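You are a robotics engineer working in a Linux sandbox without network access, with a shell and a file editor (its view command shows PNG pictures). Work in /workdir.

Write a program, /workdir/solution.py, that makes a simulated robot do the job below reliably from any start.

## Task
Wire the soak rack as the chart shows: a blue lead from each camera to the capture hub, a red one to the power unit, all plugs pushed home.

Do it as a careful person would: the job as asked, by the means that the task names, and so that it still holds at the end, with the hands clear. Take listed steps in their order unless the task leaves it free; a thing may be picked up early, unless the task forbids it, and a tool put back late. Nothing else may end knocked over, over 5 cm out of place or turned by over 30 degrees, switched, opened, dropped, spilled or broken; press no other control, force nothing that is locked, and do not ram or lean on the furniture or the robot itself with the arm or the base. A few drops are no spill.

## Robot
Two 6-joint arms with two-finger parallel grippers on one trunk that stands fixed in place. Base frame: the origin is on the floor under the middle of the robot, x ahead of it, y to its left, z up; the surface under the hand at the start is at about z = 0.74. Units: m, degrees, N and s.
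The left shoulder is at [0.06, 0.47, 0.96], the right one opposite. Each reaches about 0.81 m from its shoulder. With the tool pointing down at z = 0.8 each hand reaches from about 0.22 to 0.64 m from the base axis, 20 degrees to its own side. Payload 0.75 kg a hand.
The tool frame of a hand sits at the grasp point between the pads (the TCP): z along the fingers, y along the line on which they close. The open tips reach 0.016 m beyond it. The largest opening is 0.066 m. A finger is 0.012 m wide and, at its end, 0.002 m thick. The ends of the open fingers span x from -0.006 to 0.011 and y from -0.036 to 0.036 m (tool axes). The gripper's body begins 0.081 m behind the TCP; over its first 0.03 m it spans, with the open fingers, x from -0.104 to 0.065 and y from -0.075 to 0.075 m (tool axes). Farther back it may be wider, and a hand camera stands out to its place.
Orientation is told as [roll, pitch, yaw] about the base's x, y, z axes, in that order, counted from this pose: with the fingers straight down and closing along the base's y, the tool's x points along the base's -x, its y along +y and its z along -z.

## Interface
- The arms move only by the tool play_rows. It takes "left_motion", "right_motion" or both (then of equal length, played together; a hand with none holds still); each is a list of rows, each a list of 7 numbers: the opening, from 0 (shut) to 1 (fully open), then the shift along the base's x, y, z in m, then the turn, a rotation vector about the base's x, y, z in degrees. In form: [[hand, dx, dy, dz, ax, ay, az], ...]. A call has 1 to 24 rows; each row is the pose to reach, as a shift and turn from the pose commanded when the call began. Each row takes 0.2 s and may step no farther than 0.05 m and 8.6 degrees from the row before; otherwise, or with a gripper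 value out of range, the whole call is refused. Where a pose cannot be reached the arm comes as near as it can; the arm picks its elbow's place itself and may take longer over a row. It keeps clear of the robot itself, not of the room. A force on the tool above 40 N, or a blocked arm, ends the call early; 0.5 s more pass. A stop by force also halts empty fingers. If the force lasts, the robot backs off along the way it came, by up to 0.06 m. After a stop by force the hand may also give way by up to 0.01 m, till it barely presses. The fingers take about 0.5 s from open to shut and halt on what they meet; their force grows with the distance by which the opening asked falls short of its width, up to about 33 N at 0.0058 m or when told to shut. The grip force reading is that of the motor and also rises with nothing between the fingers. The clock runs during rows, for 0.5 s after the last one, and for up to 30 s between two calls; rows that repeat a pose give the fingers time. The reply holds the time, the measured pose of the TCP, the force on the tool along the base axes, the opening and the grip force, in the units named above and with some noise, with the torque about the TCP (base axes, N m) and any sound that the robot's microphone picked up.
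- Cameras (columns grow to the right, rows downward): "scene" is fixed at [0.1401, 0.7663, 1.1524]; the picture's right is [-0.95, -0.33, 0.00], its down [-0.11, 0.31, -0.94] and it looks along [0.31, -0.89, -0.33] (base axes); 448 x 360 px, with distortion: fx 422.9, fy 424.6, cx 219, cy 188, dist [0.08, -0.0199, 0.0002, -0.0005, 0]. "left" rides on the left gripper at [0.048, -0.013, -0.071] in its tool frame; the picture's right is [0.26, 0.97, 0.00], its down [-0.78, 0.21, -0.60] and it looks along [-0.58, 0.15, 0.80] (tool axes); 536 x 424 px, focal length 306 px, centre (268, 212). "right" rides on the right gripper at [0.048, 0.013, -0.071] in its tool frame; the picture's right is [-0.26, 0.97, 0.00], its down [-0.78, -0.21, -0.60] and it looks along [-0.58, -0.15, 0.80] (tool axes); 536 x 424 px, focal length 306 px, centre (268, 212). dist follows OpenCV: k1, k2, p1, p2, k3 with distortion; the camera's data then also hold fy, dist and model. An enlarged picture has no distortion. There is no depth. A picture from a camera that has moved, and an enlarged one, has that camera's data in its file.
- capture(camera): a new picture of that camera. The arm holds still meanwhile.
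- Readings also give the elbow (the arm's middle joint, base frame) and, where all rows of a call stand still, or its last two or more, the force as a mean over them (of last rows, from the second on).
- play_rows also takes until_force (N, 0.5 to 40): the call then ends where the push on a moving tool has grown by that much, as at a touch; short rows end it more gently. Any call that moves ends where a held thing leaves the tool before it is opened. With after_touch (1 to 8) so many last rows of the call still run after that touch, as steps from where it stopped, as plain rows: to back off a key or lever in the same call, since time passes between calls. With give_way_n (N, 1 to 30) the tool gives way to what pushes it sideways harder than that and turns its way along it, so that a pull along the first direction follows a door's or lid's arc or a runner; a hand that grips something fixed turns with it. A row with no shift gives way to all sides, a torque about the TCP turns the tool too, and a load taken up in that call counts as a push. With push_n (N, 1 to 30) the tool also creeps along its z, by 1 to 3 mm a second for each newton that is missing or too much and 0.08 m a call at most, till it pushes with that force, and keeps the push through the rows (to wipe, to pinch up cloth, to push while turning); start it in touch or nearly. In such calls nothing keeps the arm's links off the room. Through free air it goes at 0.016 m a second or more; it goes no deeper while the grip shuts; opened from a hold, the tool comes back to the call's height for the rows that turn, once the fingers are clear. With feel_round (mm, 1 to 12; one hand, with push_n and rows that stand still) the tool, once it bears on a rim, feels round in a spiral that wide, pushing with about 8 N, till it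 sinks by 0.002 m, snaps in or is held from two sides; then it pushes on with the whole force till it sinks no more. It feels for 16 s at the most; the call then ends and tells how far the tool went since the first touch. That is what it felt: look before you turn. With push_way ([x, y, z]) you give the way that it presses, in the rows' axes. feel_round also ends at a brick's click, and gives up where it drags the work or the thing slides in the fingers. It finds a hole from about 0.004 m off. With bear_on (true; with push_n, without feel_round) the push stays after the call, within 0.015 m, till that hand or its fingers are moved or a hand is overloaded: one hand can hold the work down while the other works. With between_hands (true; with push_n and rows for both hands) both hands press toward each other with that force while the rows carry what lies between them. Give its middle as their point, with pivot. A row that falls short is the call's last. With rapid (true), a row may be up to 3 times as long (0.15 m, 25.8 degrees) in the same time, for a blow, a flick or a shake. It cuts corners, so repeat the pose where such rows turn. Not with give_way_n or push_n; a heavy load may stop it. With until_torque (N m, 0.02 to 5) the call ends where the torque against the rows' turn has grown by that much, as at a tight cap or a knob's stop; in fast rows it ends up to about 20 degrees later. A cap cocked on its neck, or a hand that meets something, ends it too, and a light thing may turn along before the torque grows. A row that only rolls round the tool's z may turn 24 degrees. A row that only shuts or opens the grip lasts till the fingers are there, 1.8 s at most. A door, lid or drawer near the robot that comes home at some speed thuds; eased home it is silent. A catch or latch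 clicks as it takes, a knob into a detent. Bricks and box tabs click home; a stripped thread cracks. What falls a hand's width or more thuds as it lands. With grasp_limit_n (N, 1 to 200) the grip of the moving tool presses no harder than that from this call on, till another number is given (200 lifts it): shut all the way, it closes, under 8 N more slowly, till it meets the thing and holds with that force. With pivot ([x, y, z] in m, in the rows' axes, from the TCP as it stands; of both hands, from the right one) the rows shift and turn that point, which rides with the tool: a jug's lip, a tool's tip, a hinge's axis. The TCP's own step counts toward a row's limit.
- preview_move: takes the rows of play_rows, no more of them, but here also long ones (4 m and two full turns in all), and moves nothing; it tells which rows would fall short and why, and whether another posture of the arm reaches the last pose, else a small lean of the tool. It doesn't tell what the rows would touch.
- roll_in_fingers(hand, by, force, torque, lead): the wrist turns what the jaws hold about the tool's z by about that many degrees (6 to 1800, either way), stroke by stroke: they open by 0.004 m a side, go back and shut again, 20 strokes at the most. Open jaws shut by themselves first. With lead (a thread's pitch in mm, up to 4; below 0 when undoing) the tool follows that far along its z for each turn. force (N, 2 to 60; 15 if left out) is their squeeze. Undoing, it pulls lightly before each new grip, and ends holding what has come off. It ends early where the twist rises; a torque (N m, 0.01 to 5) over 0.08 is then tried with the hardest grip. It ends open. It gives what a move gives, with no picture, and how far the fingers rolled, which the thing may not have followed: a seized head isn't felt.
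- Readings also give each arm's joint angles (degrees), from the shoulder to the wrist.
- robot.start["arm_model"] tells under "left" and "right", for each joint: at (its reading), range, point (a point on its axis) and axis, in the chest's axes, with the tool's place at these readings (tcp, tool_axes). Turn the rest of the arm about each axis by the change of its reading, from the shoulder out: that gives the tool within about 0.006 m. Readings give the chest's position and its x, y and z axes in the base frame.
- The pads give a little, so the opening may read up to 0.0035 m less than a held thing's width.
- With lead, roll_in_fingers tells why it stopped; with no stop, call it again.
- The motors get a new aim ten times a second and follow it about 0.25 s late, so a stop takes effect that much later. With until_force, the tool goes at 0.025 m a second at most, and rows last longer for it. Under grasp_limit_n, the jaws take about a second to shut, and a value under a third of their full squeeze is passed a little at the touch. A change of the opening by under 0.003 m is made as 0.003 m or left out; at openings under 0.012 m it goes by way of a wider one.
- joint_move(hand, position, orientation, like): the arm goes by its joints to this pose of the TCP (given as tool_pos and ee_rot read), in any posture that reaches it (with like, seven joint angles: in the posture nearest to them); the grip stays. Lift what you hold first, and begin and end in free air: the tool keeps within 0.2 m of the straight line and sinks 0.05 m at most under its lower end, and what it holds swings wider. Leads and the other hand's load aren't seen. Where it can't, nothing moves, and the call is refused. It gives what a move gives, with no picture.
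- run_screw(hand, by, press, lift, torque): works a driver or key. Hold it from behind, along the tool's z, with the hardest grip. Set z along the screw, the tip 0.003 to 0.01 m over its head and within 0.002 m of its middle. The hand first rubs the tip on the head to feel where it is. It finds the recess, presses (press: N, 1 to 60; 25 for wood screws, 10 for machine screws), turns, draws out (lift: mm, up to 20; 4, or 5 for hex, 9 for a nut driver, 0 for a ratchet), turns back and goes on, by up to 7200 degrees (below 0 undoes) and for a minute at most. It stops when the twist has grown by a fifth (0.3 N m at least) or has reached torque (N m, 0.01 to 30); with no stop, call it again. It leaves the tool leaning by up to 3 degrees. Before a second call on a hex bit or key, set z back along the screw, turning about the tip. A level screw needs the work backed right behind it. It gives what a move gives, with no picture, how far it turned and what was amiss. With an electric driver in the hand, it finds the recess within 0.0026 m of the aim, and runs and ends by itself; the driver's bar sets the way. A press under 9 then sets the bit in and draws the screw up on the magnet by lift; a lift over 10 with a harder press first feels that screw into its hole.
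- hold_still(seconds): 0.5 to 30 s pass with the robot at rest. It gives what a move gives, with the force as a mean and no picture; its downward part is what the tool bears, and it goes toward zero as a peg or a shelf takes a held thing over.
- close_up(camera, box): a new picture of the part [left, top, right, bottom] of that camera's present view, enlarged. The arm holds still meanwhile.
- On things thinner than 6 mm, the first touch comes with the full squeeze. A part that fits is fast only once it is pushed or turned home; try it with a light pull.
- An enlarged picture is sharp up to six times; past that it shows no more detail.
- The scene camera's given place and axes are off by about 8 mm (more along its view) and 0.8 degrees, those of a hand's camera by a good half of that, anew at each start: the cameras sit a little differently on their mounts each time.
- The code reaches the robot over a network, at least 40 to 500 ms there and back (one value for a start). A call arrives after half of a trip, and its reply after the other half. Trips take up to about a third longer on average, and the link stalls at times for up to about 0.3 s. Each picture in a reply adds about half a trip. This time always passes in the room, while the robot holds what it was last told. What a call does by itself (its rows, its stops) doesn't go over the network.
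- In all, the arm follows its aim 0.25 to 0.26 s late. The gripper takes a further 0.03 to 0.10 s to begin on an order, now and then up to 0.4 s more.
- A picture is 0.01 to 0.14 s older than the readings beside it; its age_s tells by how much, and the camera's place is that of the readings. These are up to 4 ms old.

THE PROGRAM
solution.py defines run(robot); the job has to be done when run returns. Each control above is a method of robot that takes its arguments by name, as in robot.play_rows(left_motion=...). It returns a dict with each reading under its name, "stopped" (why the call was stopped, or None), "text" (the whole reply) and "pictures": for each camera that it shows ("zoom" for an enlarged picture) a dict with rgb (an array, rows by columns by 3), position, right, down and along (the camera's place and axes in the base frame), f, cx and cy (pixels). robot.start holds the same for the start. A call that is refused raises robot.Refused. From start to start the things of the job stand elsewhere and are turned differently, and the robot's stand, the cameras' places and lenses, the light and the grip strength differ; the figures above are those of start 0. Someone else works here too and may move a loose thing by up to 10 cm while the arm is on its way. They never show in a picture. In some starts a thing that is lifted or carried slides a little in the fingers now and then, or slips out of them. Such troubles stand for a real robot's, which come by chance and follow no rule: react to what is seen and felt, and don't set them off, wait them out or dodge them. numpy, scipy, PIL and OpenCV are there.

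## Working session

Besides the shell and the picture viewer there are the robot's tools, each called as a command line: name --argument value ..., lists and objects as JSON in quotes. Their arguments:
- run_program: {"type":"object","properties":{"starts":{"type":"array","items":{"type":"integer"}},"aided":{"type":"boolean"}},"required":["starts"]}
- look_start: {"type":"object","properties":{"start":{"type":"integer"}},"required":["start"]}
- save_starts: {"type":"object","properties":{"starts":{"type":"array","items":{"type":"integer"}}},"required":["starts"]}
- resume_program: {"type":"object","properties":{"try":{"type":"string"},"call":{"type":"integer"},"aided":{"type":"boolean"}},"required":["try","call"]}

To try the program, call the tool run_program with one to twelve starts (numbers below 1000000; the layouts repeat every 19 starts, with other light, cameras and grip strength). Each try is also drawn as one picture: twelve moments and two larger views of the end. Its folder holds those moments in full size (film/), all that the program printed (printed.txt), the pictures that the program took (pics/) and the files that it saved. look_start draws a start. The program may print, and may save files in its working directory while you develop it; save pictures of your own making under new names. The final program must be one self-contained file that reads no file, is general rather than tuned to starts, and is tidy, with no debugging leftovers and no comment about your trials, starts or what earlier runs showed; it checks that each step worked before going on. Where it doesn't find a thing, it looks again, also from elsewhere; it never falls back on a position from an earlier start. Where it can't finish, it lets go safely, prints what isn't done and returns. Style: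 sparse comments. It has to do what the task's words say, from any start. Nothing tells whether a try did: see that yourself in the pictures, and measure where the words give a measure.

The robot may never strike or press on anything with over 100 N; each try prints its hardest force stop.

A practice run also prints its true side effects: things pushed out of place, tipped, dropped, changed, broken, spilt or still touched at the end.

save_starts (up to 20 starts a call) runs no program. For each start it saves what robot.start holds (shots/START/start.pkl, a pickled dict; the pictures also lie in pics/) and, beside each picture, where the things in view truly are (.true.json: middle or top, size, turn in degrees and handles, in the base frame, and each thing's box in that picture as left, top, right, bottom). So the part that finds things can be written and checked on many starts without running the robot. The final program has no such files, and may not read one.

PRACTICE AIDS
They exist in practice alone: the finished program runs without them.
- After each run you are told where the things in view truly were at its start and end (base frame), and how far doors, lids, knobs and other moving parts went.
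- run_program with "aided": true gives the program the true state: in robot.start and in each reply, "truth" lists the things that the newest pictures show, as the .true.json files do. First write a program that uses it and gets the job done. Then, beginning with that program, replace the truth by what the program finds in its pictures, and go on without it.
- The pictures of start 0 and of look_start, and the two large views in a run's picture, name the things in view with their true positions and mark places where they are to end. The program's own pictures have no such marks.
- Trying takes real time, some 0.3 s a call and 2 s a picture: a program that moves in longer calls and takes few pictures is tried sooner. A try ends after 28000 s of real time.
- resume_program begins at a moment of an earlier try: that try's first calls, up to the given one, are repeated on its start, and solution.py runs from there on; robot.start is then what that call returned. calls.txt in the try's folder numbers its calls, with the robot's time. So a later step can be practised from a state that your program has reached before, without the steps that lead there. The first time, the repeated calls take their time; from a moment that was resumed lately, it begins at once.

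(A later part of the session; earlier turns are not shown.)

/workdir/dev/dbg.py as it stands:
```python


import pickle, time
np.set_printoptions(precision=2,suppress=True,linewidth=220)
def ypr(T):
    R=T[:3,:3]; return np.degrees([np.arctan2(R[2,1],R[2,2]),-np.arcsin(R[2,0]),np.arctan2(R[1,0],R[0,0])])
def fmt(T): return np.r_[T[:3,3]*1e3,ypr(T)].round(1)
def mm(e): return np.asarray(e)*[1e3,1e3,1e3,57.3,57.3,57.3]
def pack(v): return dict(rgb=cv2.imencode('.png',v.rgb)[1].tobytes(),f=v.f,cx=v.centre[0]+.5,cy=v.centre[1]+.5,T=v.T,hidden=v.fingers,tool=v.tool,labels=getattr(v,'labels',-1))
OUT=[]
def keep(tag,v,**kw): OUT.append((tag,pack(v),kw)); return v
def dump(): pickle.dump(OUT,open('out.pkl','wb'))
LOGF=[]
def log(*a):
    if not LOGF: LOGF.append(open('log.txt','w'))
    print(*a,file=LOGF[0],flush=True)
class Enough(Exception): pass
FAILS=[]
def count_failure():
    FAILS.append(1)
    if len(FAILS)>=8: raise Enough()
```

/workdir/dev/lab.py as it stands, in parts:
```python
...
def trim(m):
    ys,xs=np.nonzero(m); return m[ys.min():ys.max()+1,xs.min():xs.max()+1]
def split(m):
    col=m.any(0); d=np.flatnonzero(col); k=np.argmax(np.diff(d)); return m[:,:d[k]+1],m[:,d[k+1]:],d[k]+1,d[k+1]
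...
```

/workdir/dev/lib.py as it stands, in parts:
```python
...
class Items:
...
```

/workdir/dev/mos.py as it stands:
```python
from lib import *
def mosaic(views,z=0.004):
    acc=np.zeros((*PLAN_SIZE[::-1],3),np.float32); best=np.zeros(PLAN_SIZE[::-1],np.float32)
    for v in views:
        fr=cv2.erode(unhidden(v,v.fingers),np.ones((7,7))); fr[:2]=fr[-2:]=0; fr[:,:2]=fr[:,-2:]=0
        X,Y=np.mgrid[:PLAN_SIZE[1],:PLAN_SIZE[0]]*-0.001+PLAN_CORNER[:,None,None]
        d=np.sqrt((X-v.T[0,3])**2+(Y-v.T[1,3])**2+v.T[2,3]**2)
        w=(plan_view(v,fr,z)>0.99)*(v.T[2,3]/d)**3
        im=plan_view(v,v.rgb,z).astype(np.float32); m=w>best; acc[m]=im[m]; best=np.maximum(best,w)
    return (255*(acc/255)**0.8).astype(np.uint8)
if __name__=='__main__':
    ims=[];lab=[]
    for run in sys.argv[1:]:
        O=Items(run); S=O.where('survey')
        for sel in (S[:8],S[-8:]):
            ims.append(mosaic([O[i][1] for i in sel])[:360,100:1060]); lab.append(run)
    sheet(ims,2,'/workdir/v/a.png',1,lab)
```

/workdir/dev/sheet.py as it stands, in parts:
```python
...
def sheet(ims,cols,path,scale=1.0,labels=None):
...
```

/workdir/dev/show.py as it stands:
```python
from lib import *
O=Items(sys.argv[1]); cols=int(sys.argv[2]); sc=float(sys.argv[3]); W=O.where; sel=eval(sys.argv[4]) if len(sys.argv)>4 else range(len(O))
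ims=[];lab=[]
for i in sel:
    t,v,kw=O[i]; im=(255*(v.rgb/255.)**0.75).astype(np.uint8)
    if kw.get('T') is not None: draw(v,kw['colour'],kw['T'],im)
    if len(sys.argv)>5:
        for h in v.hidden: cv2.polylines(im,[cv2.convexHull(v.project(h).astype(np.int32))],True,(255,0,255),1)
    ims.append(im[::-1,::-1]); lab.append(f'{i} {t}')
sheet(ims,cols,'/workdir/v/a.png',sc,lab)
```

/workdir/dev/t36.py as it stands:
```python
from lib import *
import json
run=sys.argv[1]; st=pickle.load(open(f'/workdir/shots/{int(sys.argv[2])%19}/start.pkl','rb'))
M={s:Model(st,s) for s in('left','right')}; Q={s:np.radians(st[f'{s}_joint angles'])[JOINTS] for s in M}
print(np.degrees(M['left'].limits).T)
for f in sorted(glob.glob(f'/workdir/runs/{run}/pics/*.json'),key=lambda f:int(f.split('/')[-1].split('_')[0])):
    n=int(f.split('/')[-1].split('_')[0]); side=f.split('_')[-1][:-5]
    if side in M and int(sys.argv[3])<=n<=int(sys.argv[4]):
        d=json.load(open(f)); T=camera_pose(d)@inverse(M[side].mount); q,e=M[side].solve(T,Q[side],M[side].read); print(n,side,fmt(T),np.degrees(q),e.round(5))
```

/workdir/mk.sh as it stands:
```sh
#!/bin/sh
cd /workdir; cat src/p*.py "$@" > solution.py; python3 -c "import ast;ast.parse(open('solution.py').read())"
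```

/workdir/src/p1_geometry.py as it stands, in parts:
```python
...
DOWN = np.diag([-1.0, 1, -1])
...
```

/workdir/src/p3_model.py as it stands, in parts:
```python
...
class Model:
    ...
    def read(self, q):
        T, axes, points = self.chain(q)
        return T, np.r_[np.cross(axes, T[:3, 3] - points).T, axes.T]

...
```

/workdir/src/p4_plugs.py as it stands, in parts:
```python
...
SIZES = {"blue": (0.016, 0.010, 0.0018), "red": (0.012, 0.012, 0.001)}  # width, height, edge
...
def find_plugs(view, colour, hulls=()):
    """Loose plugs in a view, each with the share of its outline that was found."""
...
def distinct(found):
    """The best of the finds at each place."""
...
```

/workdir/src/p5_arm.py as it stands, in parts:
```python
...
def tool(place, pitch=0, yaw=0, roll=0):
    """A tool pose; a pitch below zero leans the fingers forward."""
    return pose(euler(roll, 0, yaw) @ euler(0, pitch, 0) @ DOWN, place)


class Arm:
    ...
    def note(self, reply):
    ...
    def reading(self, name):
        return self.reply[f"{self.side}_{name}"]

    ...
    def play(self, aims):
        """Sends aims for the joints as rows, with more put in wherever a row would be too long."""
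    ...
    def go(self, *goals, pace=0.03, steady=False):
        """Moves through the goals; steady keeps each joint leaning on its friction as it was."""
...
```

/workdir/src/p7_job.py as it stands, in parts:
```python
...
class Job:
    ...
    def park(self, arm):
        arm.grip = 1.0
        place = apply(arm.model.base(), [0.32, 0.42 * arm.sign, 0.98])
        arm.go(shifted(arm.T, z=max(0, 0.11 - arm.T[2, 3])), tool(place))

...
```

```bash
cd /workdir/dev; python3 t36.py 016_start13 13 700 760;  python3 t36.py 016_start13 13 850 890; grep -h "^ *\(left\|right\)" ../runs/016_start13/printed.txt | head -3; cat ../runs/016_start13/printed.txt | head -20
```

```text
[[-175. -104.    2. -175. -105. -175.]
 [ 175.   70.  178.  175.  126.  175.]]
705 right [ 487.7 -267.7  784.7 -179.9   21.8 -178.7] [ 29.62  30.13 106.87 -24.19  25.66  48.58] 2e-05
720 right [ 491.7 -267.5  839.8  179.8   21.9 -179.1] [ 29.35  23.54 104.82 -18.5   33.48  42.26] 0.0
723 right [ 362.7 -134.4  846.8  179.5   -5.5  163. ] [45.69 29.07 90.42  5.81 62.75 59.87] 0.0
727 right [ 357.5 -127.2  787.2  179.4   21.7 -119.8] [ 46.61  26.69 112.94  16.31  20.13 -28.08] 0.0
743 right [487.9   5.5 786.3 167.3  22.  176.7] [ 51.02  56.03  55.76 -13.54  45.61  59.35] 1e-05
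758 right [492.5  -8.2 840.1 166.3  21.8 175.8] [ 49.64  49.05  58.69 -11.66  48.77  57.02] 0.0
[[-175. -104.    2. -175. -105. -175.]
 [ 175.   70.  178.  175.  126.  175.]]
857 left [ 479.2  277.6  791.3 -179.3    8.7  178.9] [25.94 31.2  99.85 -4.55 40.83 27.95] 0.0
871 left [ 479.3  275.9  791.2 -179.1    8.5  179. ] [26.02 31.41 99.43 -4.15 41.23 27.87] 0.0
885 left [ 479.8  278.3  790.4 -179.4    8.3  179.5] [25.83 31.55 99.36 -4.51 41.44 28.45] 0.0
Trying the blue plug for camera C again: the fingers closed to 2 mm
While letting go: the left arm stopped in row 4 (left hand): the force on the tool passed its limit at 40 N (the readings are from after the stop); the commanded pose is now the measured one
Trying the blue plug for hub port 1 again: it did not go into its socket
Trying the blue plug for camera B again: the left arm stopped in row 4 (left hand): the force on the tool passed its limit at 40 N (the readings are from after the stop); the commanded pose is now the measured one
All the plugs are home.
```

```bash
cd /workdir/dev; python3 t36.py 016_start13 13 760 1000 | tail -n +3
```

```text
762 left [ 364.5  267.3  849.8 -179.4   -5.3  165.8] [ 32.41  16.82 110.36   2.69  57.79  16.65] 0.0
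765 left [ 343.5  268.7  795.4 -177.9   14.3  165. ] [ 37.33  13.97 131.77  -9.76  20.51  30.74] 0.0
781 left [ 478.7  276.5  788.2 -178.    16.9 -179.7] [ 27.37  28.83 106.9  -12.33  28.9   37.37] 0.0
785 left [ 477.1  278.1  788.3 -179.1   11.4 -179.9] [ 26.57  30.35 102.7   -7.24  36.58  31.98] 0.0
799 left [ 476.6  278.   792.  -178.9   10.2 -180. ] [ 26.27  30.2  101.8   -5.65  38.55  30.29] 0.0
814 left [ 477.6  277.   791.7 -179.    10.5  179.5] [ 26.37  30.3  101.73  -5.84  38.25  30.  ] 0.0
828 left [ 478.2  277.6  792.1 -179.    10.2  179.2] [ 26.21  30.41 101.36  -5.53  38.79  29.32] 0.0
842 left [ 478.8  276.6  792.2 -178.9   10.1  179.5] [ 26.27  30.54 101.09  -5.43  38.95  29.57] 0.0
857 left [ 479.2  277.6  791.3 -179.3    8.7  178.9] [25.94 31.2  99.85 -4.55 40.83 27.95] 0.0
871 left [ 479.3  275.9  791.2 -179.1    8.5  179. ] [26.02 31.41 99.43 -4.15 41.23 27.87] 0.0
885 left [ 479.8  278.3  790.4 -179.4    8.3  179.5] [25.83 31.55 99.36 -4.51 41.44 28.45] 0.0
898 left [ 448.5  280.3  820.4 -179.7    5.   180. ] [ 26.93  25.2  103.28  -2.69  47.02  28.59] 0.0
909 left [ 420.6  257.6  844.4 -179.5   -4.5 -178.8] [29.21 24.76 98.36  3.1  60.56 28.77] 1e-05
912 left [ 400.4  257.1  790.4 -179.4   15.3  153.8] [ 32.52  21.03 120.7   -2.6   23.09   8.5 ] 0.0
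927 left [ 481.3  274.8  785.9 -177.6   17.  -179.8] [ 27.24  29.45 106.35 -11.66  28.51  36.57] 0.0
942 left [ 497.5  278.   844.8 -179.1   13.3 -179.5] [25.78 25.81 97.55 -7.14 44.5  30.69] 0.0
945 left [364.  223.6 841.1 179.3  -4.9 157.9] [ 38.63  21.63 104.47   0.9   58.81  15.94] 2e-05
948 left [349.3 227.7 789.9 179.1  17.3 125.2] [ 37.75  17.86 127.45  13.27  18.34 -28.95] 0.0
965 left [ 480.1   34.7  785.8 -177.4   19.1 -179.2] [ 50.29  54.    58.27 -16.07  54.59  58.48] 1e-05
976 left [ 443.2   28.5  816.6 -176.8   18.2 -178.1] [ 53.43  47.27  64.99 -15.73  55.59  62.31] 0.0
985 left [ 370.5   -5.6  843.4 -177.8   -1.7 -177.6] [55.92 50.89 50.64  2.76 77.49 57.75] 2e-05
988 left [ 350.2    1.2  790.9 -177.2   28.9  137.9] [ 60.45  37.44  93.45 -16.79  21.58  31.77] 2e-05
```

```bash
cd /workdir; grep -E "^==|^  at |STOP|plan|relay|lined" runs/016_start13/log.txt | cut -c1-120 | awk '/camera C/{f=1} f' | awk '!/lined/ || !seen[n]++; /^==/{n++}' | head -90
```

```text
== blue plug for camera C [-167.1  111.6    4.2    2.3    0.8   43. ] t 925.3 pic 88
  plan None
  relay left -20 0 [-172.3   80.9    5.     0.    -0.    25. ]
  at [-2.74  4.43 -7.59 -0.74  1.4  -1.22] 25.076015449713168
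      STOP stopped in row 4 (left hand): the force on the tool passed its limit a [-79.  227.5  44.8 151.3  22.8 -64.6] 
== blue plug for camera C [-102.9  247.3    5.     0.    -0.   124.1] t 1020.4 pic 101
  plan None
  relay left -20 0 [-172.3   80.9    5.     0.    -0.    25. ]
  at [ 0.88 -0.66 -0.61 -0.28 -0.15 -0.18] 18.802999450064732
== blue plug for camera C [-172.3   80.9    5.     0.    -0.    25. ] t 1131.0 pic 114
  plan ('right', -22)
  at [ 1.16  1.9   1.08  0.34 -0.45 -0.01] 14.029349184141097
  lined [26.13  1.44  0.03  0.22  0.5  -1.12] 14
== red plug for power unit port 3 [-169.2 -172.     5.5   -0.4    0.4  -23.5] t 1200.0 pic 119
  plan ('right', -22)
  at [0.69 0.42 0.42 0.17 0.12 0.1 ] -0.0
  lined [27.75 -0.19  0.2  -0.16  0.15 -0.29] 14
== red plug for camera B [-166.9 -125.3    5.2   -0.5    0.2  -18.3] t 1252.9 pic 124
  plan ('right', -22)
  at [-0.06 -0.45 -0.11 -0.33 -0.11 -0.31] -0.0
  lined [26.45 -0.77  0.8   0.14  0.43 -0.14] 9
== blue plug for hub port 1 [-167.3  279.8    4.4    2.6   -0.6  -15.3] t 1315.0 pic 129
  plan ('left', -15)
  at [ 8.73 -3.02 -2.13 -0.34 -3.78  0.96] -0.0
  lined [26.54  0.09  1.39  0.29  4.49  0.51] 14
== blue plug for hub port 1 [-111.  270.    5.    0.   -0.    0.] t 1566.6 pic 141
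  plan ('left', -15)
  at [ 5.22 -2.51  0.54 -0.29 -1.95  0.76] -0.0
  lined [27.77  1.76  0.85  1.1   1.63  0.7 ] 14
== blue plug for camera B [-166.5  232.6    4.9   -0.3   -0.3  -23.4] t 1623.0 pic 146
  plan ('left', -18)
  at [ 3.21 -4.4   1.07 -2.34 -0.62  1.11] -0.0
  lined [26.09  1.1   0.14  0.51  1.87 -0.29] 10
      STOP stopped in row 4 (left hand): the force on the tool passed its limit a [ -25.3   49.7   45.5 -179.9   14.9 -1
== blue plug for camera B [-156.   15.    5.    0.   -0.    0.] t 1694.8 pic 150
  plan ('left', -26)
  at [ 1.39 -0.26  0.33 -0.07 -0.41  0.22] -0.0
  lined [27.08 -0.32 -0.57 -0.25  2.19 -0.31] 14
== red plug for power unit port 4 [-169.4 -262.7    5.6   -0.2   -0.3    5.9] t 1752.3 pic 155
  plan ('right', -15)
  at [ 1.87  1.03  0.95  0.06 -0.14 -0.22] 0.0
  lined [26.62 -0.94  0.34  0.06 -1.68 -0.17] 14
== red plug for camera C [-167.5 -215.9    5.1    0.3    0.4   14.9] t 1838.7 pic 162
  plan ('right', -15)
  at [-0.43 -0.9  -0.08 -0.52 -0.05 -0.01] 0.0
  lined [25.61 -0.14  0.62  0.07 -0.29 -0.3 ] 13
== red plug for camera D [ -91.3 -328.6    5.2    0.2    1.1  -14.7] t 1894.2 pic 167
  plan ('right', -18)
  at [-0.64 -0.54 -0.14 -0.1   0.27 -0.11] 0.0
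  lined [26.13  0.9  -0.68 -0.21  0.95  0.24] 14
== red plug for power unit port 2 [-107.8 -374.     4.9   -1.     0.2  -23.4] t 1947.3 pic 172
  plan ('right', -22)
  at [-0.29 -0.24 -0.   -0.09  0.34  0.2 ] -0.0
  lined [28.35 -0.43  0.66 -0.17  0.07 -0.02] 14
== blue plug for camera A [-67.2 349.7   4.6  -0.    0.7  -3. ] t 2005.6 pic 177
  plan ('left', -15)
  at [ 0.46 -0.73  0.15 -0.01 -0.25 -0.15] -0.0
  lined [28.13 -0.25  0.29  0.11  1.24 -0.45] 14
== blue plug for hub port 3 [-69.1 398.1   4.2   1.6   0.1   1.4] t 2064.6 pic 182
  plan ('left', -22)
  at [ 0.24 -0.08 -0.3   0.1   0.29 -0.21] 0.0
  lined [28.97  0.9   0.43 -0.45  0.83 -0.44] 14
```

```bash
cd /workdir; awk '$2>1020 && $2<1135' runs/016_start13/calls.txt | tr '\n' ';' | cut -c1-2500; echo; awk '/^== blue plug for camera C/{n++} n==2' runs/016_start13/log.txt | cut -c1-200; cd dev; python3 t36.py 016_start13 13 560 660 | tail -n +3
```

```text
545 1020.4 s play_rows;546 1026.0 s play_rows;547 1026.3 s capture;548 1026.8 s close_up;549 1030.5 s play_rows;550 1030.8 s capture;551 1033.8 s play_rows;552 1034.0 s capture;553 1037.4 s play_rows;554 1037.7 s capture;555 1040.2 s play_rows;556 1040.5 s capture;557 1045.9 s play_rows;558 1049.1 s play_rows;559 1049.3 s capture;560 1052.3 s play_rows;561 1052.6 s capture;562 1056.0 s play_rows;563 1056.2 s capture;564 1059.0 s play_rows;565 1059.2 s capture;566 1065.0 s play_rows;567 1068.5 s play_rows;568 1068.8 s capture;569 1069.3 s close_up;570 1079.3 s play_rows;571 1079.6 s capture;572 1091.3 s play_rows;573 1094.3 s play_rows;574 1094.6 s capture;575 1095.0 s close_up;576 1097.8 s play_rows;577 1099.4 s play_rows;578 1100.9 s play_rows;579 1103.3 s play_rows;580 1104.7 s play_rows;581 1106.0 s play_rows;582 1107.6 s play_rows;583 1109.0 s play_rows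;584 1111.5 s play_rows;585 1117.2 s play_rows;586 1119.1 s play_rows;587 1121.7 s play_rows;588 1123.3 s play_rows;589 1124.8 s play_rows;590 1126.4 s play_rows;591 1128.8 s play_rows;592 1131.0 s play_rows;

== blue plug for camera C [-102.9  247.3    5.     0.    -0.   124.1] t 1020.4 pic 101
  close [-102.4  250.6    4.6   24.2   15.5  128.7] 0.49 True
  close [-102.4  250.3    4.7   20.5   20.1  128.7] 0.89 True
  plan None
  relay left -20 0 [-172.3   80.9    5.     0.    -0.    25. ]
  grip -24 30 4.0
  hover [-1.9  0.6  1.3 -1.6  3.9 -1.8] 0.83
  at [ 0.88 -0.66 -0.61 -0.28 -0.15 -0.18] 18.802999450064732
561 right [ 338.7   77.4  845.1  179.5   12.4 -138.6] [64.44 54.06 45.09 -4.66 69.3  24.19] 0.0
564 right [ 485.1 -309.9  930.7  179.1   -5.6 -178.5] [19.51 25.23 79.56  2.64 80.32 17.43] 0.0
566 right [ 363.7 -309.7  930.4  179.4   -6.  -178.9] [ 26.06   5.5  108.91   3.28  70.82  23.73] 0.0
568 right [ 364.1  -89.1  931.4  179.5   -5.6 -178.8] [49.56 30.72 70.29  4.58 82.42 47.56] 0.0
570 right [ 461.7  -89.   932.9  179.3    0.3 -178.3] [43.38 44.08 46.21  0.34 89.1  41.67] 0.0
573 left [ 482.8  287.2  931.2 -178.1   -2.9 -178.6] [22.13 24.28 80.87  2.95 76.83 22.81] 0.0
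575 left [ 362.8  286.2  928.  -178.7   -4.  -178.8] [ 29.48   6.08 108.5    3.4   68.28  29.38] 0.0
578 left [ 358.8   63.3  930.4 -177.6   -3.8 -178.8] [51.91 32.23 67.84  4.61 80.37 52.4 ] 0.0
580 left [ 458.9   62.3  931.5 -177.6    2.4 -179.3] [45.64 46.59 41.87 -0.04 88.24 46.24] 0.0
582 left [ 453.5  231.7  843.4 -177.8   -4.6 -139. ] [29.   29.21 90.88  5.91 59.56 67.04] 1e-05
585 left [ 361.1   58.6  895.8 -177.9   -4.  -179.3] [52.05 35.28 69.29  4.61 76.28 51.6 ] 1e-05
588 left [ 448.   215.   791.2 -177.9   18.7  -55.6] [ 36.72  46.33  72.29  -8.09  78.52 163.56] 0.0
602 left [ 450.9  226.8  849.5 -178.3   -7.1 -139.5] [28.74 29.5  89.21  8.21 62.42 65.43] 0.0
605 left [ 489.4  284.3  935.2 -178.8   -5.6 -179.4] [21.97 27.47 75.    3.34 82.33 22.02] 0.0
607 left [ 370.1  286.6  935.4 -179.1   -5.9 -179.3] [ 28.56   7.75 104.83   3.87  72.2   27.89] 0.0
609 left [ 365.1   62.   937.  -177.9   -5.7 -179. ] [50.93 34.23 63.23  5.87 84.45 51.34] 0.0
611 left [ 464.2   59.6  941.4 -177.8    0.6 -179.6] [45.03 51.57 30.52  1.18 96.   45.54] 0.0
614 right [ 483.4 -311.1  929.4  179.4   -5.5 -178.4] [19.57 24.93 80.3   2.34 79.91 17.47] 0.0
616 right [ 363.1 -310.3  928.8  179.7   -6.  -178.8] [ 26.15   5.57 109.14   3.02  70.65  23.83] 0.0
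618 right [ 363.   -88.3  931.   179.5   -5.5 -178.6] [49.75 30.67 70.44  4.5  82.23 47.55] 0.0
620 right [ 461.6  -88.4  932.   179.7    0.3 -178.2] [43.53 44.41 45.77  0.06 89.41 41.7 ] 0.0
623 left [ 454.2  230.5  855.5 -176.7   -5.7 -139.5] [28.46 27.97 90.52  7.48 60.67 65.43] 0.0
627 left [ 365.8   56.1  904.1 -177.7   -4.8 -179.5] [51.52 36.14 66.19  5.32 78.84 51.  ] 1e-05
630 left [ 447.2  212.5  800.  -177.1   15.4  -50.6] [ 36.43  43.62  75.01  -6.74  75.71 167.87] 0.0
653 right [ 339.4   59.7  846.9  179.7    6.3 -153.6] [63.37 56.25 39.82 -3.58 78.8  37.42] 0.0
656 right [ 347.5   51.   793.5 -180.    22.1 -127.7] [62.37 46.47 72.4  -5.91 39.58 13.84] 2e-05
```

```bash
cd /workdir; cat > dev/exp1.py <<'E'

def run(robot):
    job=Job(robot); arm=job.arms[0]
    for a in job.arms: job.park(a)
    def P(tag): print(tag,'t',arm.reply['time'],'aim',fmt(arm.model.read(arm.aim)[0]),'read',fmt(arm.model.read(arm.q)[0]),'q',np.degrees(arm.q-arm.aim))
    def resync():
        T=arm.model.read(arm.aim)[0]; R=T[:3,:3]@DOWN
        ang=np.degrees([np.arctan2(R[2,1],R[2,2]),-np.arcsin(R[2,0]),np.arctan2(R[1,0],R[0,0])])
        r=robot.joint_move(hand='left',position=T[:3,3].tolist(),orientation=ang.tolist(),like=list(arm.reading('joint angles')))
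        arm.note(r); print(r['text'][:400])
    A=tool([0.36,0.50,0.85],-20,0); B=tool([0.36,0.50,0.90],-20,0)
    def probe(tag):
        b=arm.bias.copy()
        for T in (B,A):
            arm.trim[:]=0; arm.go(T); arm.bias=b.copy()
        P(tag)
    probe('first'); probe('again'); resync(); P('resync'); probe('after resync')
    for depth,dx in ((0.66,0),(0.68,0.06),(0.69,-0.04)):
        try: arm.go(tool([0.36+dx,0.50,depth],-20,0),pace=0.006)
        except Failed as e: print(arm.reply['text'])
        P('stop'); arm.play([arm.aim]*3); P('still')
        probe('after stop'); resync(); P('resync'); probe('after resync')
E
./mk.sh dev/dbg.py dev/exp1.py
```

```text
(no output)
```

run_program --starts '[13]'

```text
start 13: the program ran to its end; ended at 73 s after 30 calls; force stops 0; side effects: none; picture: runs/017_start13/film.png
truly, at the start (base frame, m): data lead middle [0.336, 0.365, 0.742]; data plug middle [0.449, 0.388, 0.745], turned -87.0 degrees; data plug middle [0.451, 0.34, 0.745], turned -93.0 degrees; data lead middle [0.363, 0.289, 0.742]; data plug middle [0.474, 0.26, 0.745], turned -115.0 degrees; data plug middle [0.456, 0.216, 0.745], turned -117.0 degrees; data lead middle [0.273, 0.048, 0.742]; data plug middle [0.382, 0.089, 0.745], turned -82.0 degrees; data plug middle [0.389, 0.041, 0.745], turned -82.0 degrees; data lead middle [0.349, 0.026, 0.743]; data plug middle [0.461, 0.044, 0.745], turned -92.0 degrees; data plug middle [0.46, -0.004, 0.745], turned -92.0 degrees; power lead middle [0.364, -0.051, 0.742]; power plug middle [0.48, -0.042, 0.746], turned -98.0 degrees; power plug middle [0.474, -0.09, 0.746], turned -98.0 degrees; power lead middle [0.355, -0.125, 0.742]
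truly, at the end (base frame, m): data lead middle [0.336, 0.365, 0.742]; data plug middle [0.449, 0.388, 0.745], turned -87.0 degrees; data plug middle [0.451, 0.34, 0.745], turned -93.0 degrees; data lead middle [0.363, 0.289, 0.742]; data plug middle [0.474, 0.26, 0.745], turned -115.0 degrees; data plug middle [0.456, 0.216, 0.745], turned -117.0 degrees; data lead middle [0.273, 0.048, 0.742]; data plug middle [0.382, 0.089, 0.745], turned -82.0 degrees; data plug middle [0.389, 0.041, 0.745], turned -82.0 degrees; data lead middle [0.349, 0.026, 0.743]; data plug middle [0.461, 0.044, 0.745], turned -92.0 degrees; data plug middle [0.46, -0.004, 0.745], turned -92.0 degrees; power lead middle [0.364, -0.051, 0.742]; power plug middle [0.48, -0.042, 0.746], turned -98.0 degrees; power plug middle [0.474, -0.09, 0.746], turned -98.0 degrees; power lead middle [0.355, -0.125, 0.742]
, 5.4]
left_torque: [-0.03, 0.29, -0.07]
left_opening: 0.066
left_grasp_force: 0.1
left_joint angles: [-7.4, -3.6, 0.0, 143.7, 7.6, 22.2, -14.3]
left_elbow: [0.1, 0.475, 1.263]
right_tool_pos: [0.3163, -0.4184, 0.9792]
right_ee_rot: [0.9, 0.9, 0.1]
right_ft_force: [2.1, 0.7, -0.3]
right_tor
resync t 57.4 aim [ 353.7  499.   843.4 -179.8   18.5 -180. ] read [ 353.3  497.9  843.1 -179.5   18.1  179.8] q [ 0.01  0.12 -0.19  0.56  0.54 -0.73]
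after resync t 61.8 aim [ 353.7  499.   843.4 -179.8   18.5 -180. ] read [ 352.4  499.1  842.6 -179.8   18.1 -180. ] q [-0.    0.07  0.02 -0.32  0.3   0.25]
time: 61.8
left_tool_pos: [0.3524, 0.4991, 0.8426]
left_ee_rot: [-0.2, -18.1, 0.0]
left_ft_force: [1.3, 0.2, 5.8]
left_torque: [0.02, 0.24, -0.11]
left_opening: 0.066
left_grasp_force: 0.1
left_joint angles: [-7.4, -3.5, 0.0, 143.9, 6.7, 21.9, -13.2]
left_elbow: [0.1008, 0.4749, 1.263]
right_tool_pos: [0.3163, -0.4184, 0.9793]
right_ee_rot: [0.9, 0.9, 0.1]
right_ft_force: [1.2, -0.5, -0.5]
right_torque: [0.0, 0.03, -0.03]
right_opening: 0.066
right_grasp_force: 0.1
right_joint angles: [10.5, -15.6, 0.0, 122.2, 1.1, 74.1, 10.1]
right_elbow: [0.0371, -0.4741, 1.2649]
left joints allow a turn about the tool's z of: [160.0, -190.0]
chest position: [0.0, -0.0001, 0.96]
chest axes: [[1.0, 0.0, 0.0], [0.0, 1.0, 0.0], [0.0, 0.0, 1.0]]
stop t 61.8 aim [ 353.7  499.   843.4 -179.8   18.5 -180. ] read [ 352.4  499.1  842.6 -179.8   18.1 -180. ] q [-0.    0.07  0.02 -0.32  0.3   0.25]
still t 63.2 aim [ 353.7  499.   843.4 -179.8   18.5 -180. ] read [ 352.2  499.1  842.4 -179.8   18.1  180. ] q [-0.01  0.08  0.07 -0.29  0.24  0.22]
after stop t 67.5 aim [ 353.7  499.   843.4 -179.8   18.5 -180. ] read [ 353.3  498.4  843.6 -179.6   18.4  180. ] q [-0.   -0.07 -0.    0.34  0.22 -0.36]
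time: 68.5
left_tool_pos: [0.3531, 0.4983, 0.8434]
left_ee_rot: [-0.4, -18.4, 0.0]
left_ft_force: [1.3, -0.7, 4.2]
left_torque: [0.01, 0.3, -0.11]
left_opening: 0.066
left_grasp_force: 0.0
left_joint angles: [-7.3, -3.7, 0.0, 143.9, 7.2, 21.9, -13.7]
left_elbow: [0.1, 0.4751, 1.2629]
right_tool_pos: [0.3163, -0.4184, 0.9794]
right_ee_rot: [0.9, 0.9, 0.1]
right_ft_force: [0.9, 1.6, -0.2]
right_torq
resync t 68.5 aim [ 353.7  499.   843.4 -179.8   18.5 -180. ] read [ 353.1  498.3  843.4 -179.6   18.4 -180. ] q [ 0.01 -0.07  0.05  0.35  0.16 -0.35]
after resync t 72.8 aim [ 353.8  498.2  843.4 -179.8   18.5  179.9] read [ 353.5  498.7  841.9 -179.5   18.  -179.9] q [-0.23  0.43 -0.24  0.42  0.36 -0.42]
```

```bash
cd /workdir; grep -E "^(first|again|resync|after|stop|still)" runs/017_start13/printed.txt; grep -vE "^(left_|right_|chest|time|first|again|resync|after|stop|still)" runs/017_start13/printed.txt | sort | uniq -c
```

```text
first t 13.2 aim [ 352.9  498.1  842.4 -179.7   18.4  179.9] read [ 350.7  498.8  849.1 -178.7   18.5 -180. ] q [-1.12 -1.6  -0.03  2.93  1.87 -3.6 ]
again t 17.0 aim [ 352.9  498.1  842.4 -179.7   18.4  179.9] read [ 351.9  499.3  848.5 -178.7   18.6  179.8] q [-1.26 -1.3  -0.17  3.33  1.66 -4.31]
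resync t 18.0 aim [ 352.9  498.1  842.4 -179.7   18.4  179.9] read [ 351.   498.6  841.9 -179.6   17.8 -179.9] q [-0.18 -0.01 -0.03 -0.02  0.64  0.02]
after resync t 22.3 aim [ 352.8  498.9  842.4 -179.7   18.4 -179.9] read [ 351.3  498.7  841.9 -179.7   18.   179.8] q [-0.07 -0.02  0.05  0.13  0.38 -0.44]
stop t 22.3 aim [ 352.8  498.9  842.4 -179.7   18.4 -179.9] read [ 351.3  498.7  841.9 -179.7   18.   179.8] q [-0.07 -0.02  0.05  0.13  0.38 -0.44]
still t 23.7 aim [ 352.8  498.9  842.4 -179.7   18.4 -179.9] read [ 351.1  498.7  841.7 -179.7   17.9  179.8] q [-0.07  0.02  0.03  0.07  0.46 -0.37]
after stop t 28.1 aim [ 352.9  498.1  842.4 -179.7   18.4  179.9] read [ 352.   498.3  841.4 -179.8   18.1  179.8] q [-0.02  0.14  0.03 -0.18  0.1   0.03]
resync t 29.1 aim [ 352.9  498.1  842.4 -179.7   18.4  179.9] read [ 351.7  498.3  841.  -179.8   18.   179.8] q [-0.02  0.2   0.05 -0.22  0.12  0.07]
after resync t 33.4 aim [ 352.8  498.9  842.4 -179.7   18.4 -179.9] read [ 351.3  497.9  842.1 -179.6   18.   179.9] q [ 0.07 -0.07  0.05  0.19  0.43 -0.26]
stop t 44.2 aim [ 412.6  498.6  675.4 -179.9   18.7  179.9] read [ 405.9  499.   673.4 -180.    17.6 -179.9] q [-0.07  0.05  0.56  0.57 -0.53 -0.45]
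still t 45.5 aim [ 412.6  498.6  675.4 -179.9   18.7  179.9] read [ 406.2  499.   673.4 -180.    17.6 -179.9] q [-0.06  0.06  0.49  0.49 -0.58 -0.36]
after stop t 56.5 aim [ 353.7  499.   843.4 -179.8   18.5 -180. ] read [ 353.3  497.8  843.8 -179.5   18.2  179.8] q [ 0.02 -0.05 -0.16  0.57  0.58 -0.72]
resync t 57.4 aim [ 353.7  499.   843.4 -179.8   18.5 -180. ] read [ 353.3  497.9  843.1 -179.5   18.1  179.8] q [ 0.01  0.12 -0.19  0.56  0.54 -0.73]
after resync t 61.8 aim [ 353.7  499.   843.4 -179.8   18.5 -180. ] read [ 352.4  499.1  842.6 -179.8   18.1 -180. ] q [-0.    0.07  0.02 -0.32  0.3   0.25]
stop t 61.8 aim [ 353.7  499.   843.4 -179.8   18.5 -180. ] read [ 352.4  499.1  842.6 -179.8   18.1 -180. ] q [-0.    0.07  0.02 -0.32  0.3   0.25]
still t 63.2 aim [ 353.7  499.   843.4 -179.8   18.5 -180. ] read [ 352.2  499.1  842.4 -179.8   18.1  180. ] q [-0.01  0.08  0.07 -0.29  0.24  0.22]
after stop t 67.5 aim [ 353.7  499.   843.4 -179.8   18.5 -180. ] read [ 353.3  498.4  843.6 -179.6   18.4  180. ] q [-0.   -0.07 -0.    0.34  0.22 -0.36]
resync t 68.5 aim [ 353.7  499.   843.4 -179.8   18.5 -180. ] read [ 353.1  498.3  843.4 -179.6   18.4 -180. ] q [ 0.01 -0.07  0.05  0.35  0.16 -0.35]
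after resync t 72.8 aim [ 353.8  498.2  843.4 -179.8   18.5  179.9] read [ 353.5  498.7  841.9 -179.5   18.  -179.9] q [-0.23  0.43 -0.24  0.42  0.36 -0.42]
      2 left joints allow a turn about the tool's z of: [160.0, -190.0]
      1 right
```

```bash
cd /workdir; awk '/^== red plug for power unit port 3/{f=1} /^== blue plug for hub port 1/{f=0} f' runs/016_start3/log.txt | grep -vE "step|push " | cut -c1-190; cd dev; python3 show.py 016_start3 4 0.8 "[107,108,117,118,127,128,130,140,150,152,153,154]"
```

```text
== red plug for power unit port 3 [-175.6 -165.5    5.6    0.5    0.2  -61.1] t 1346.1 pic 176
  close [-179.4 -170.     5.2   -1.3   -1.7  -73.2] 1.0 True
  plan ('right', -22)
  grip -14 26 12.6
  hover [-0.3 -0.   1.1 -2.4  1.2 -0.1] 0.97
  at [-0.31 -0.48 -0.79  0.08  0.02 -0.51] -0.0
  held [-0.5  0.6  1.7  0.   2.7  0.4] 0.9 labels 3 play [ 0.   -0.   -0.01 -0.02 -0.   -0.02] tip in plug [-13.64  -0.49  -4.72]
  lined [27.41 -0.1  -1.08 -0.18 -2.8  -0.36] 14
       ['heard: snap']
    slack [ 8.98  0.42 -0.14]
  home [-0.1 -0.   0.2 -0.1 -0.5  0. ] 0.94
```

View /workdir/v/a.png

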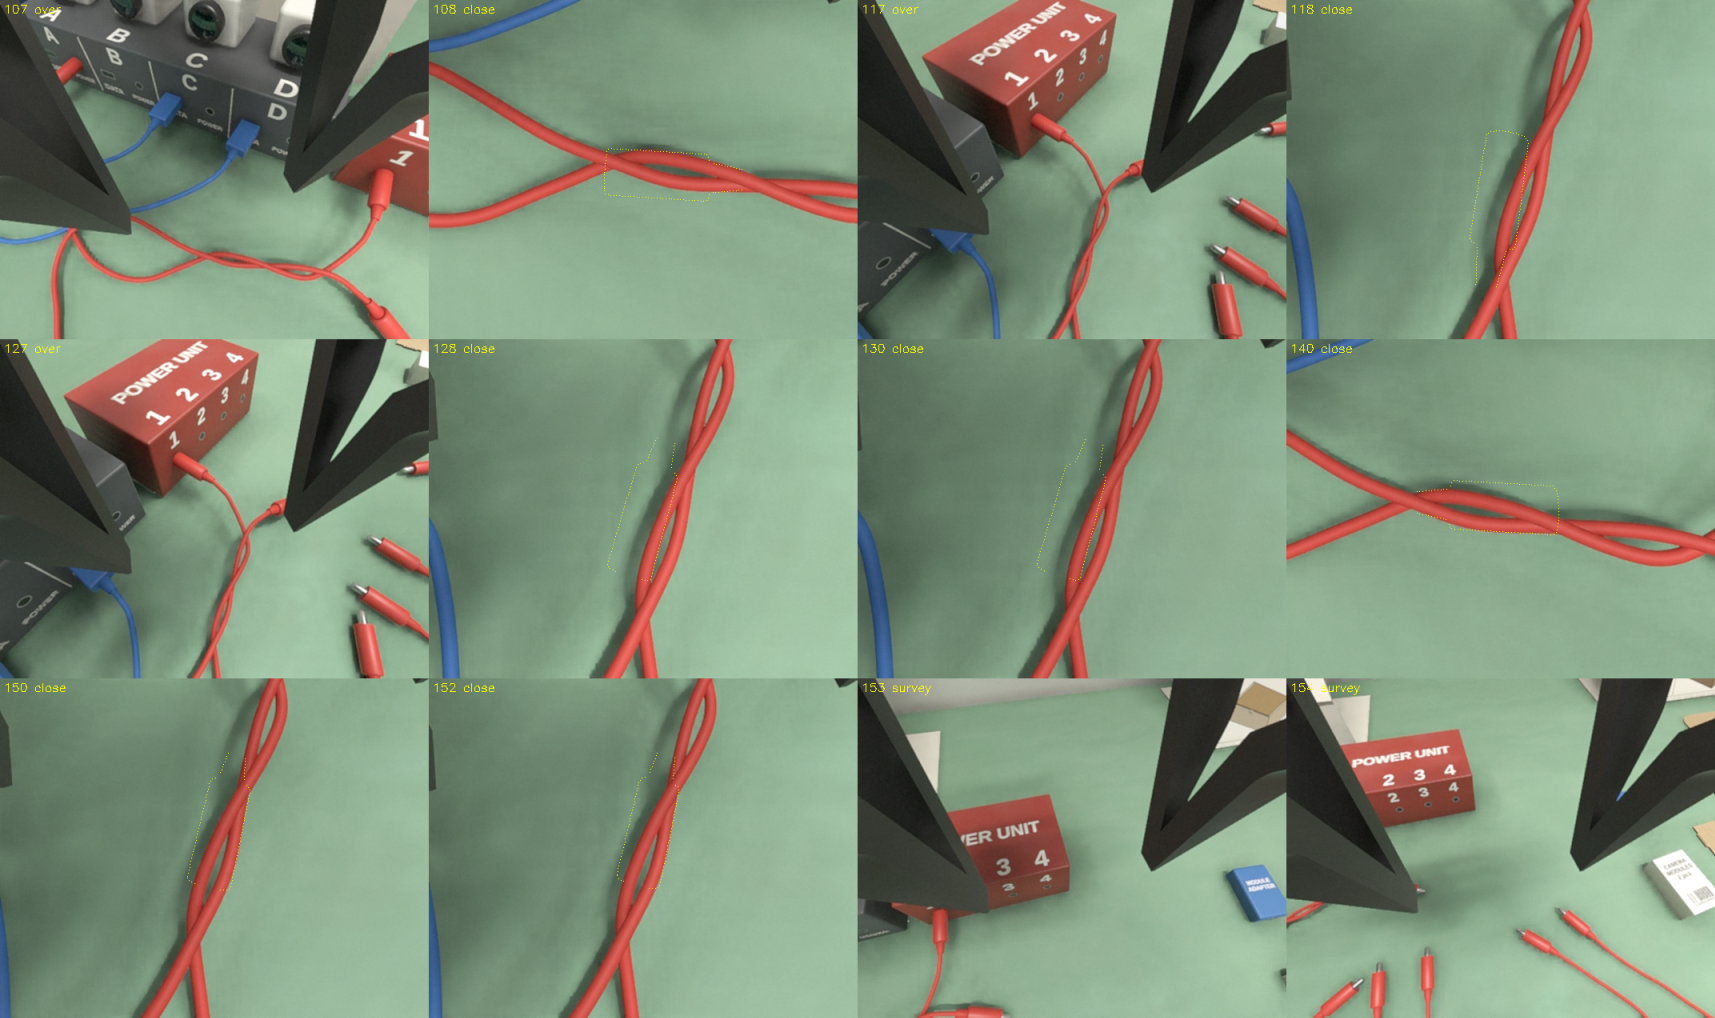

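```bash
cd /workdir; awk '/^== blue plug for camera C/{f=1} /^== red plug for power unit port 3/{f=0} f' runs/016_start3/log.txt | grep -vE "step|push " | cut -c1-190; grep -E "^(red|blue) plug" runs/016_start3/log.txt; cd dev; cat > t37.py <<'E'
from mos import *
O=Items(sys.argv[1]); ims=[];lab=[]
for a in sys.argv[2:]:
    lo,hi=map(int,a.split('-')); V=[O[i][1] for i in range(lo,hi+1) if O.tags[i] in('survey','over')]
    ims.append(mosaic(V)[:380,140:1020]); lab.append(a)
    for c in SIZES:
        for T,s in distinct([f for v in V for f in find_plugs(v,c)]): print(a,c,fmt(T).round(0),round(s,2))
sheet(ims,2,'/workdir/v/a.png',1,lab)
E
python3 t37.py 016_start3 109-116 153-160 | grep red
```

```text
== blue plug for camera C [-168.8  135.8    4.7    1.    -0.3   -2.1] t 909.8 pic 92
  close [-174.9  135.5    4.3    4.7   -0.2   -2.3] 0.04 False
  moved blue plug for camera C [-168.8  135.8    4.7    1.    -0.3   -2.1] [-116.3   58.2    4.8   -0.1    0.2   -9.4] 0.81
  moved red plug for camera B [-171.6  -94.3    4.9    0.     0.5  -26. ] [-103.2  -92.9    6.1    0.2   -0.6  111.8] 0.68
  moved red plug for power unit port 3 [-168.7 -140.8    5.7   -0.1   -0.1    1.2] [-168.5 -156.     5.5    0.     0.5  -36.4] 1.0
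  close [-116.4   58.3    5.1   -2.3    3.4   -9.4] 0.89 True
  plan ('right', -22)
  grip -14 30 6.2
  hover [-0.6  0.2  0.4 -0.1  0.9  0.1] 0.9
  at [-0.11  1.8   0.11  0.2   0.21  0.02] -0.0
  held [12.3 -0.1  1.9 -0.3 -2.1 -1.5] 0.86 labels 4 play [ 0.    0.02  0.   -0.01 -0.02 -0.02] tip in plug [-25.77  -0.56  -4.17]
  lined [14.73 -1.4  -0.3   0.05  2.39  1.28] 14
       ['heard: snap']
    slack [8.97 0.23 0.23]
  home [ 0.1 -0.2 -0.   0.9 -0.1 -0.4] 0.99
== red plug for camera B [-103.2  -92.9    6.1    0.2   -0.6  111.8] t 1020.7 pic 107
  close [-103.1  -97.8    5.6   -0.3    1.6  112. ] 0.21 False
  moved red plug for camera B [-103.2  -92.9    6.1    0.2   -0.6  111.8] [ -79.1 -132.4    6.1    0.2   -0.3  -62.4] 0.75
  moved red plug for camera B [ -79.1 -132.4    6.1    0.2   -0.3  -62.4] [ -87.1 -135.2    5.9   -0.     0.1  -68.5] 0.53
  close [ -82.6 -128.3    5.9    0.     0.5  -63.8] 0.17 True
  moved red plug for camera B [ -79.1 -132.4    6.1    0.2   -0.3  -62.4] [ -87.1 -135.3    6.    -0.     0.1  -68.4] 0.52
  close [ -92.6 -104.4    6.     0.1    0.5  108.9] 0.18 True
  FAILED it was not found
== red plug for camera B [ -79.1 -132.4    6.1    0.2   -0.3  -62.4] t 1112.3 pic 129
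  moved red plug for camera B [ -79.1 -132.4    6.1    0.2   -0.3  -62.4] [ -87.1 -135.3    5.9    0.     0.1  -68.5] 0.53
  close [ -92.7 -104.1    6.     0.     0.4  108.8] 0.19 True
  moved red plug for camera B [ -79.1 -132.4    6.1    0.2   -0.3  -62.4] [-94.1 -87.5   6.1  -0.   -0.1  99.2] 0.58
  moved red plug for camera B [-94.1 -87.5   6.1  -0.   -0.1  99.2] [ -86.  -133.4    5.9    0.1   -0.2  -67.4] 0.51
  close [ -86.2 -134.2   10.    -1.1   -1.2  -67.5] 0.36 True
  close [ -96.3 -111.9    5.8   -0.2    0.6  112.5] 0.35 True
  FAILED it was not found
== red plug for camera B [ -86.  -133.4    5.9    0.1   -0.2  -67.4] t 1200.7 pic 151
  close [ -96.3 -112.     5.9   -0.4    0.4  112.4] 0.34 True
  close [ -96.2 -111.9    5.8   -0.2    0.9  112.2] 0.32 True
  moved red plug for camera B [ -86.  -133.4    5.9    0.1   -0.2  -67.4] [ -97.7 -231.6    5.8    0.     0.2 -123.4] 0.96
  close [ -96.6 -229.5    3.7   -4.2   12.9 -112.7] 0.96 True
  plan ('right', -18)
  grip -14 26 20.8
  hover [-1.4 -0.2  1.3 -0.5 10.1  2.5] 1.0
  at [-0.89  0.24 -0.04 -0.22 -0.09 -0.02] -0.0
  held [ 0.2  0.   1.1 -0.  -1.9  0.1] 0.96 labels 3 play [ 0.   -0.    0.01 -0.01  0.04 -0.01] tip in plug [-13.05   0.02  -3.97]
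  lined [27.41 -1.42 -0.72  0.    2.   -0.42] 14
       ['heard: snap']
    slack [10.66 -0.23 -0.03]
  home [ 0.9 -0.1  0.2 -0.2 -0.1  1.6] 0.97
blue plug for hub port 4 [-157.    76.2    4.7    2.3    0.1  -30.1] 0.189
blue plug for camera D [-167.6   39.1    4.8    0.4   -0.4  -33.8] -0.088
red plug for camera A [-170.     2.2    5.7    0.1   -0.2   31.9] 0.088
red plug for power unit port 1 [-158.2  -39.6    5.7    0.7   -0.3   22.2] -0.189
blue plug for hub port 2 [-167.7  181.2    4.9    0.1    0.    -8.3] 0.257
blue plug for camera C [-168.7  135.5    4.9    0.4    0.1   -2. ] -0.018
red plug for camera B [-169.9  -95.     5.7    0.1    0.    -0.8] 0.018
red plug for power unit port 3 [-168.6 -140.4    5.7    0.1    0.     0.8] -0.257
blue plug for hub port 1 [-167.3  289.2    4.9   -0.7   -0.1  -13.1] 0.291
blue plug for camera B [-165.7  242.8    5.    -0.4   -0.3  -18.5] 0.052
red plug for power unit port 4 [-167.4 -231.6    5.6   -0.5    0.1   -5.3] -0.291
red plug for camera C [-169.8 -186.5    5.7   -0.3    0.2   -3.4] -0.052
blue plug for camera A [-19.1 348.    4.8   1.1   0.2   4.6] 0.122
blue plug for hub port 3 [-23.4 396.1   4.7   0.3   0.5   4.9] 0.223
red plug for camera D [-171.  -329.1    5.8    0.3   -0.    45.1] -0.122
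red plug for power unit port 2 [-161.9 -377.6    5.7    0.2   -0.    32.5] -0.223
109-116 red [-162. -378.    6.    0.   -0.   33.] 1.0
109-116 red [-171. -329.    6.    0.    0.   45.] 1.0
109-116 red [-168. -232.    6.   -0.    0.   -5.] 1.0
109-116 red [-170. -186.    6.   -0.    0.   -3.] 1.0
109-116 red [-176. -165.    6.    0.   -0.  -61.] 1.0
109-116 red [17. 90.  6.  0.  0.  1.] 0.96
109-116 red [  7. 105.   6.   0.  -0.   2.] 0.92
109-116 red [   6. -203.    6.    0.    0.   -3.] 0.87
109-116 red [ -97. -230.    6.    0.    1. -115.] 0.8
109-116 red [   7. -178.    6.    0.    0.   -0.] 0.77
109-116 red [ -79. -132.    6.    0.   -0.  -62.] 0.75
153-160 red [-162. -378.    6.    0.   -0.   33.] 1.0
153-160 red [-171. -329.    6.    0.   -0.   45.] 1.0
153-160 red [-168. -232.    6.   -0.    0.   -5.] 1.0
153-160 red [-170. -186.    6.   -0.   -0.   -3.] 1.0
153-160 red [-176. -165.    6.    0.   -0.  -61.] 1.0
153-160 red [17. 90.  6.  0. -0.  1.] 0.94
153-160 red [  8. 105.   6.   0.  -0.   2.] 0.93
153-160 red [   6. -204.    6.    0.    0.   -3.] 0.93
153-160 red [   7. -178.    6.    0.    0.   -0.] 0.79
153-160 red [ -97. -230.    6.    0.    1. -116.] 0.78
153-160 red [ -79. -132.    6.    0.   -0.  -62.] 0.75
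```

View /workdir/v/a.png

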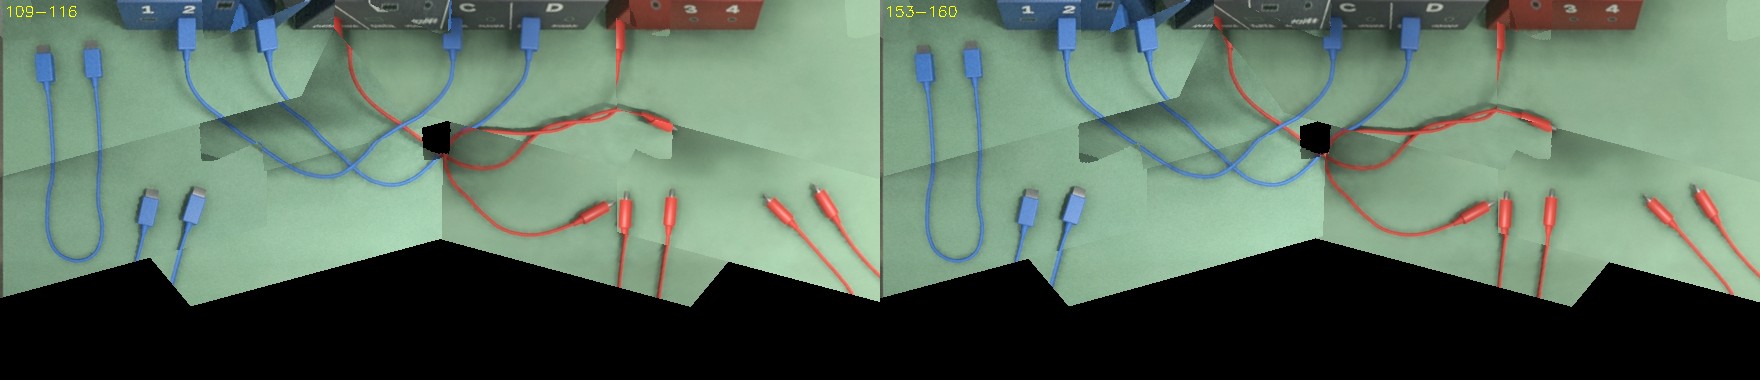

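```bash
cd /workdir; cat > dev/t38.py <<'E'
import sys,re
for run in sys.argv[1:]:
    L=open(f'/workdir/runs/{run}/log.txt').read().splitlines(); name=''
    for i,l in enumerate(L):
        if l.startswith('=='): name=l[3:l.index('[')]
        if l.startswith('  close'): last=l[8:l.index(']')+1]
        if l.startswith('  relay'):
            nxt=next((m for m in L[i:] if m.startswith('  close')),''); pl=next((m for m in L[i:] if m.startswith('  plan')),'')
            f=lambda s:[round(float(v)) for v in re.findall(r'\[([^\]]*)\]',s)[0].split()]
            a,b,c=f(last),f(l),f(nxt)
            print(run[4:],name.replace('plug for ','').ljust(24),l[8:l.index('[')].ljust(14),(a[0],a[1],a[5]),'->',(b[0],b[1],b[5]),'got',(c[0],c[1],c[5]),pl[7:])
E
python3 dev/t38.py $(ls runs | grep ^016)
```

```text
start13 red camera A             right -20 0    (-166, -11, 52) -> (-171, 15, 0) got (-170, 28, 49) ('left', -15)
start13 blue camera C            left -20 0     (-97, 252, 124) -> (-172, 81, 25) got (-102, 251, 129) None
start13 blue camera C            left -20 0     (-102, 250, 129) -> (-172, 81, 25) got (-170, 80, 51) ('right', -22)
start2 red camera B             right -20 0    (-161, -107, 56) -> (-186, -90, 0) got (-187, -75, 50) ('left', -15)
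start3 blue camera B            left -20 0     (-166, 235, -36) -> (-187, 126, 25) got (-182, 117, -15) ('right', -26)
start5 blue camera C            left -20 0     (-160, 130, -34) -> (-156, 105, 0) got (-153, 99, -28) ('right', -18)
start5 blue hub port 4          right -20 0    (-169, 79, 59) -> (-171, 105, 0) got (-179, 119, 56) ('left', -15)
start5 blue camera B            left -20 0     (-159, 198, -50) -> (-157, 171, 25) got (-153, 165, 2) ('right', -26)
start5 blue camera A            left -20 0     (-171, 323, -6) -> (-142, 321, 25) got (-172, 320, -13) None
start5 blue camera A            left -20 0     (-172, 320, -13) -> (-142, 321, 25) got (-172, 321, -12) None
start5 blue camera A            left -20 0     (-172, 321, -12) -> (-141, 270, 0) got (-169, 321, -12) None
start5 blue camera A            left -20 0     (-169, 321, -12) -> (-141, 270, 0) got (-160, 344, -12) ('left', -15)
start6 blue camera B            left -20 0     (-169, 209, -40) -> (-187, 126, 25) got (-181, 114, -18) None
start6 blue camera B            left -20 0     (-181, 114, -18) -> (-186, 75, 0) got (-185, 67, -32) ('right', -30)
start8 red camera A             right -20 0    (-172, -15, 42) -> (-171, 15, 0) got (-171, 17, 13) ('left', -22)
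start8 blue camera D            left -20 0     (-161, 39, -52) -> (-156, 15, 0) got (-155, 6, -40) ('right', -15)
start8 blue camera C            left -20 0     (-163, 125, -49) -> (-187, 81, 25) got (-184, 68, -26) None
start8 blue camera C            left -20 0     (-184, 68, -26) -> (-186, 30, 0) got (-184, 27, -12) ('right', -34)
start9 red power unit port 1    left -20 0     (-237, -42, -125) -> (-186, -75, 0) got (-189, -78, -20) ('right', -22)
start9 red camera A             right -20 0    (-170, -76, 147) -> (-142, -51, -25) got (-139, -42, -4) ('left', -30)
start9 blue camera C            left -20 0     (-151, 111, -50) -> (-187, 81, 25) got (-182, 70, -26) None
start9 blue camera C            left -20 0     (-182, 70, -26) -> (-186, 30, 0) got (-185, 28, -6) ('right', -38)
```

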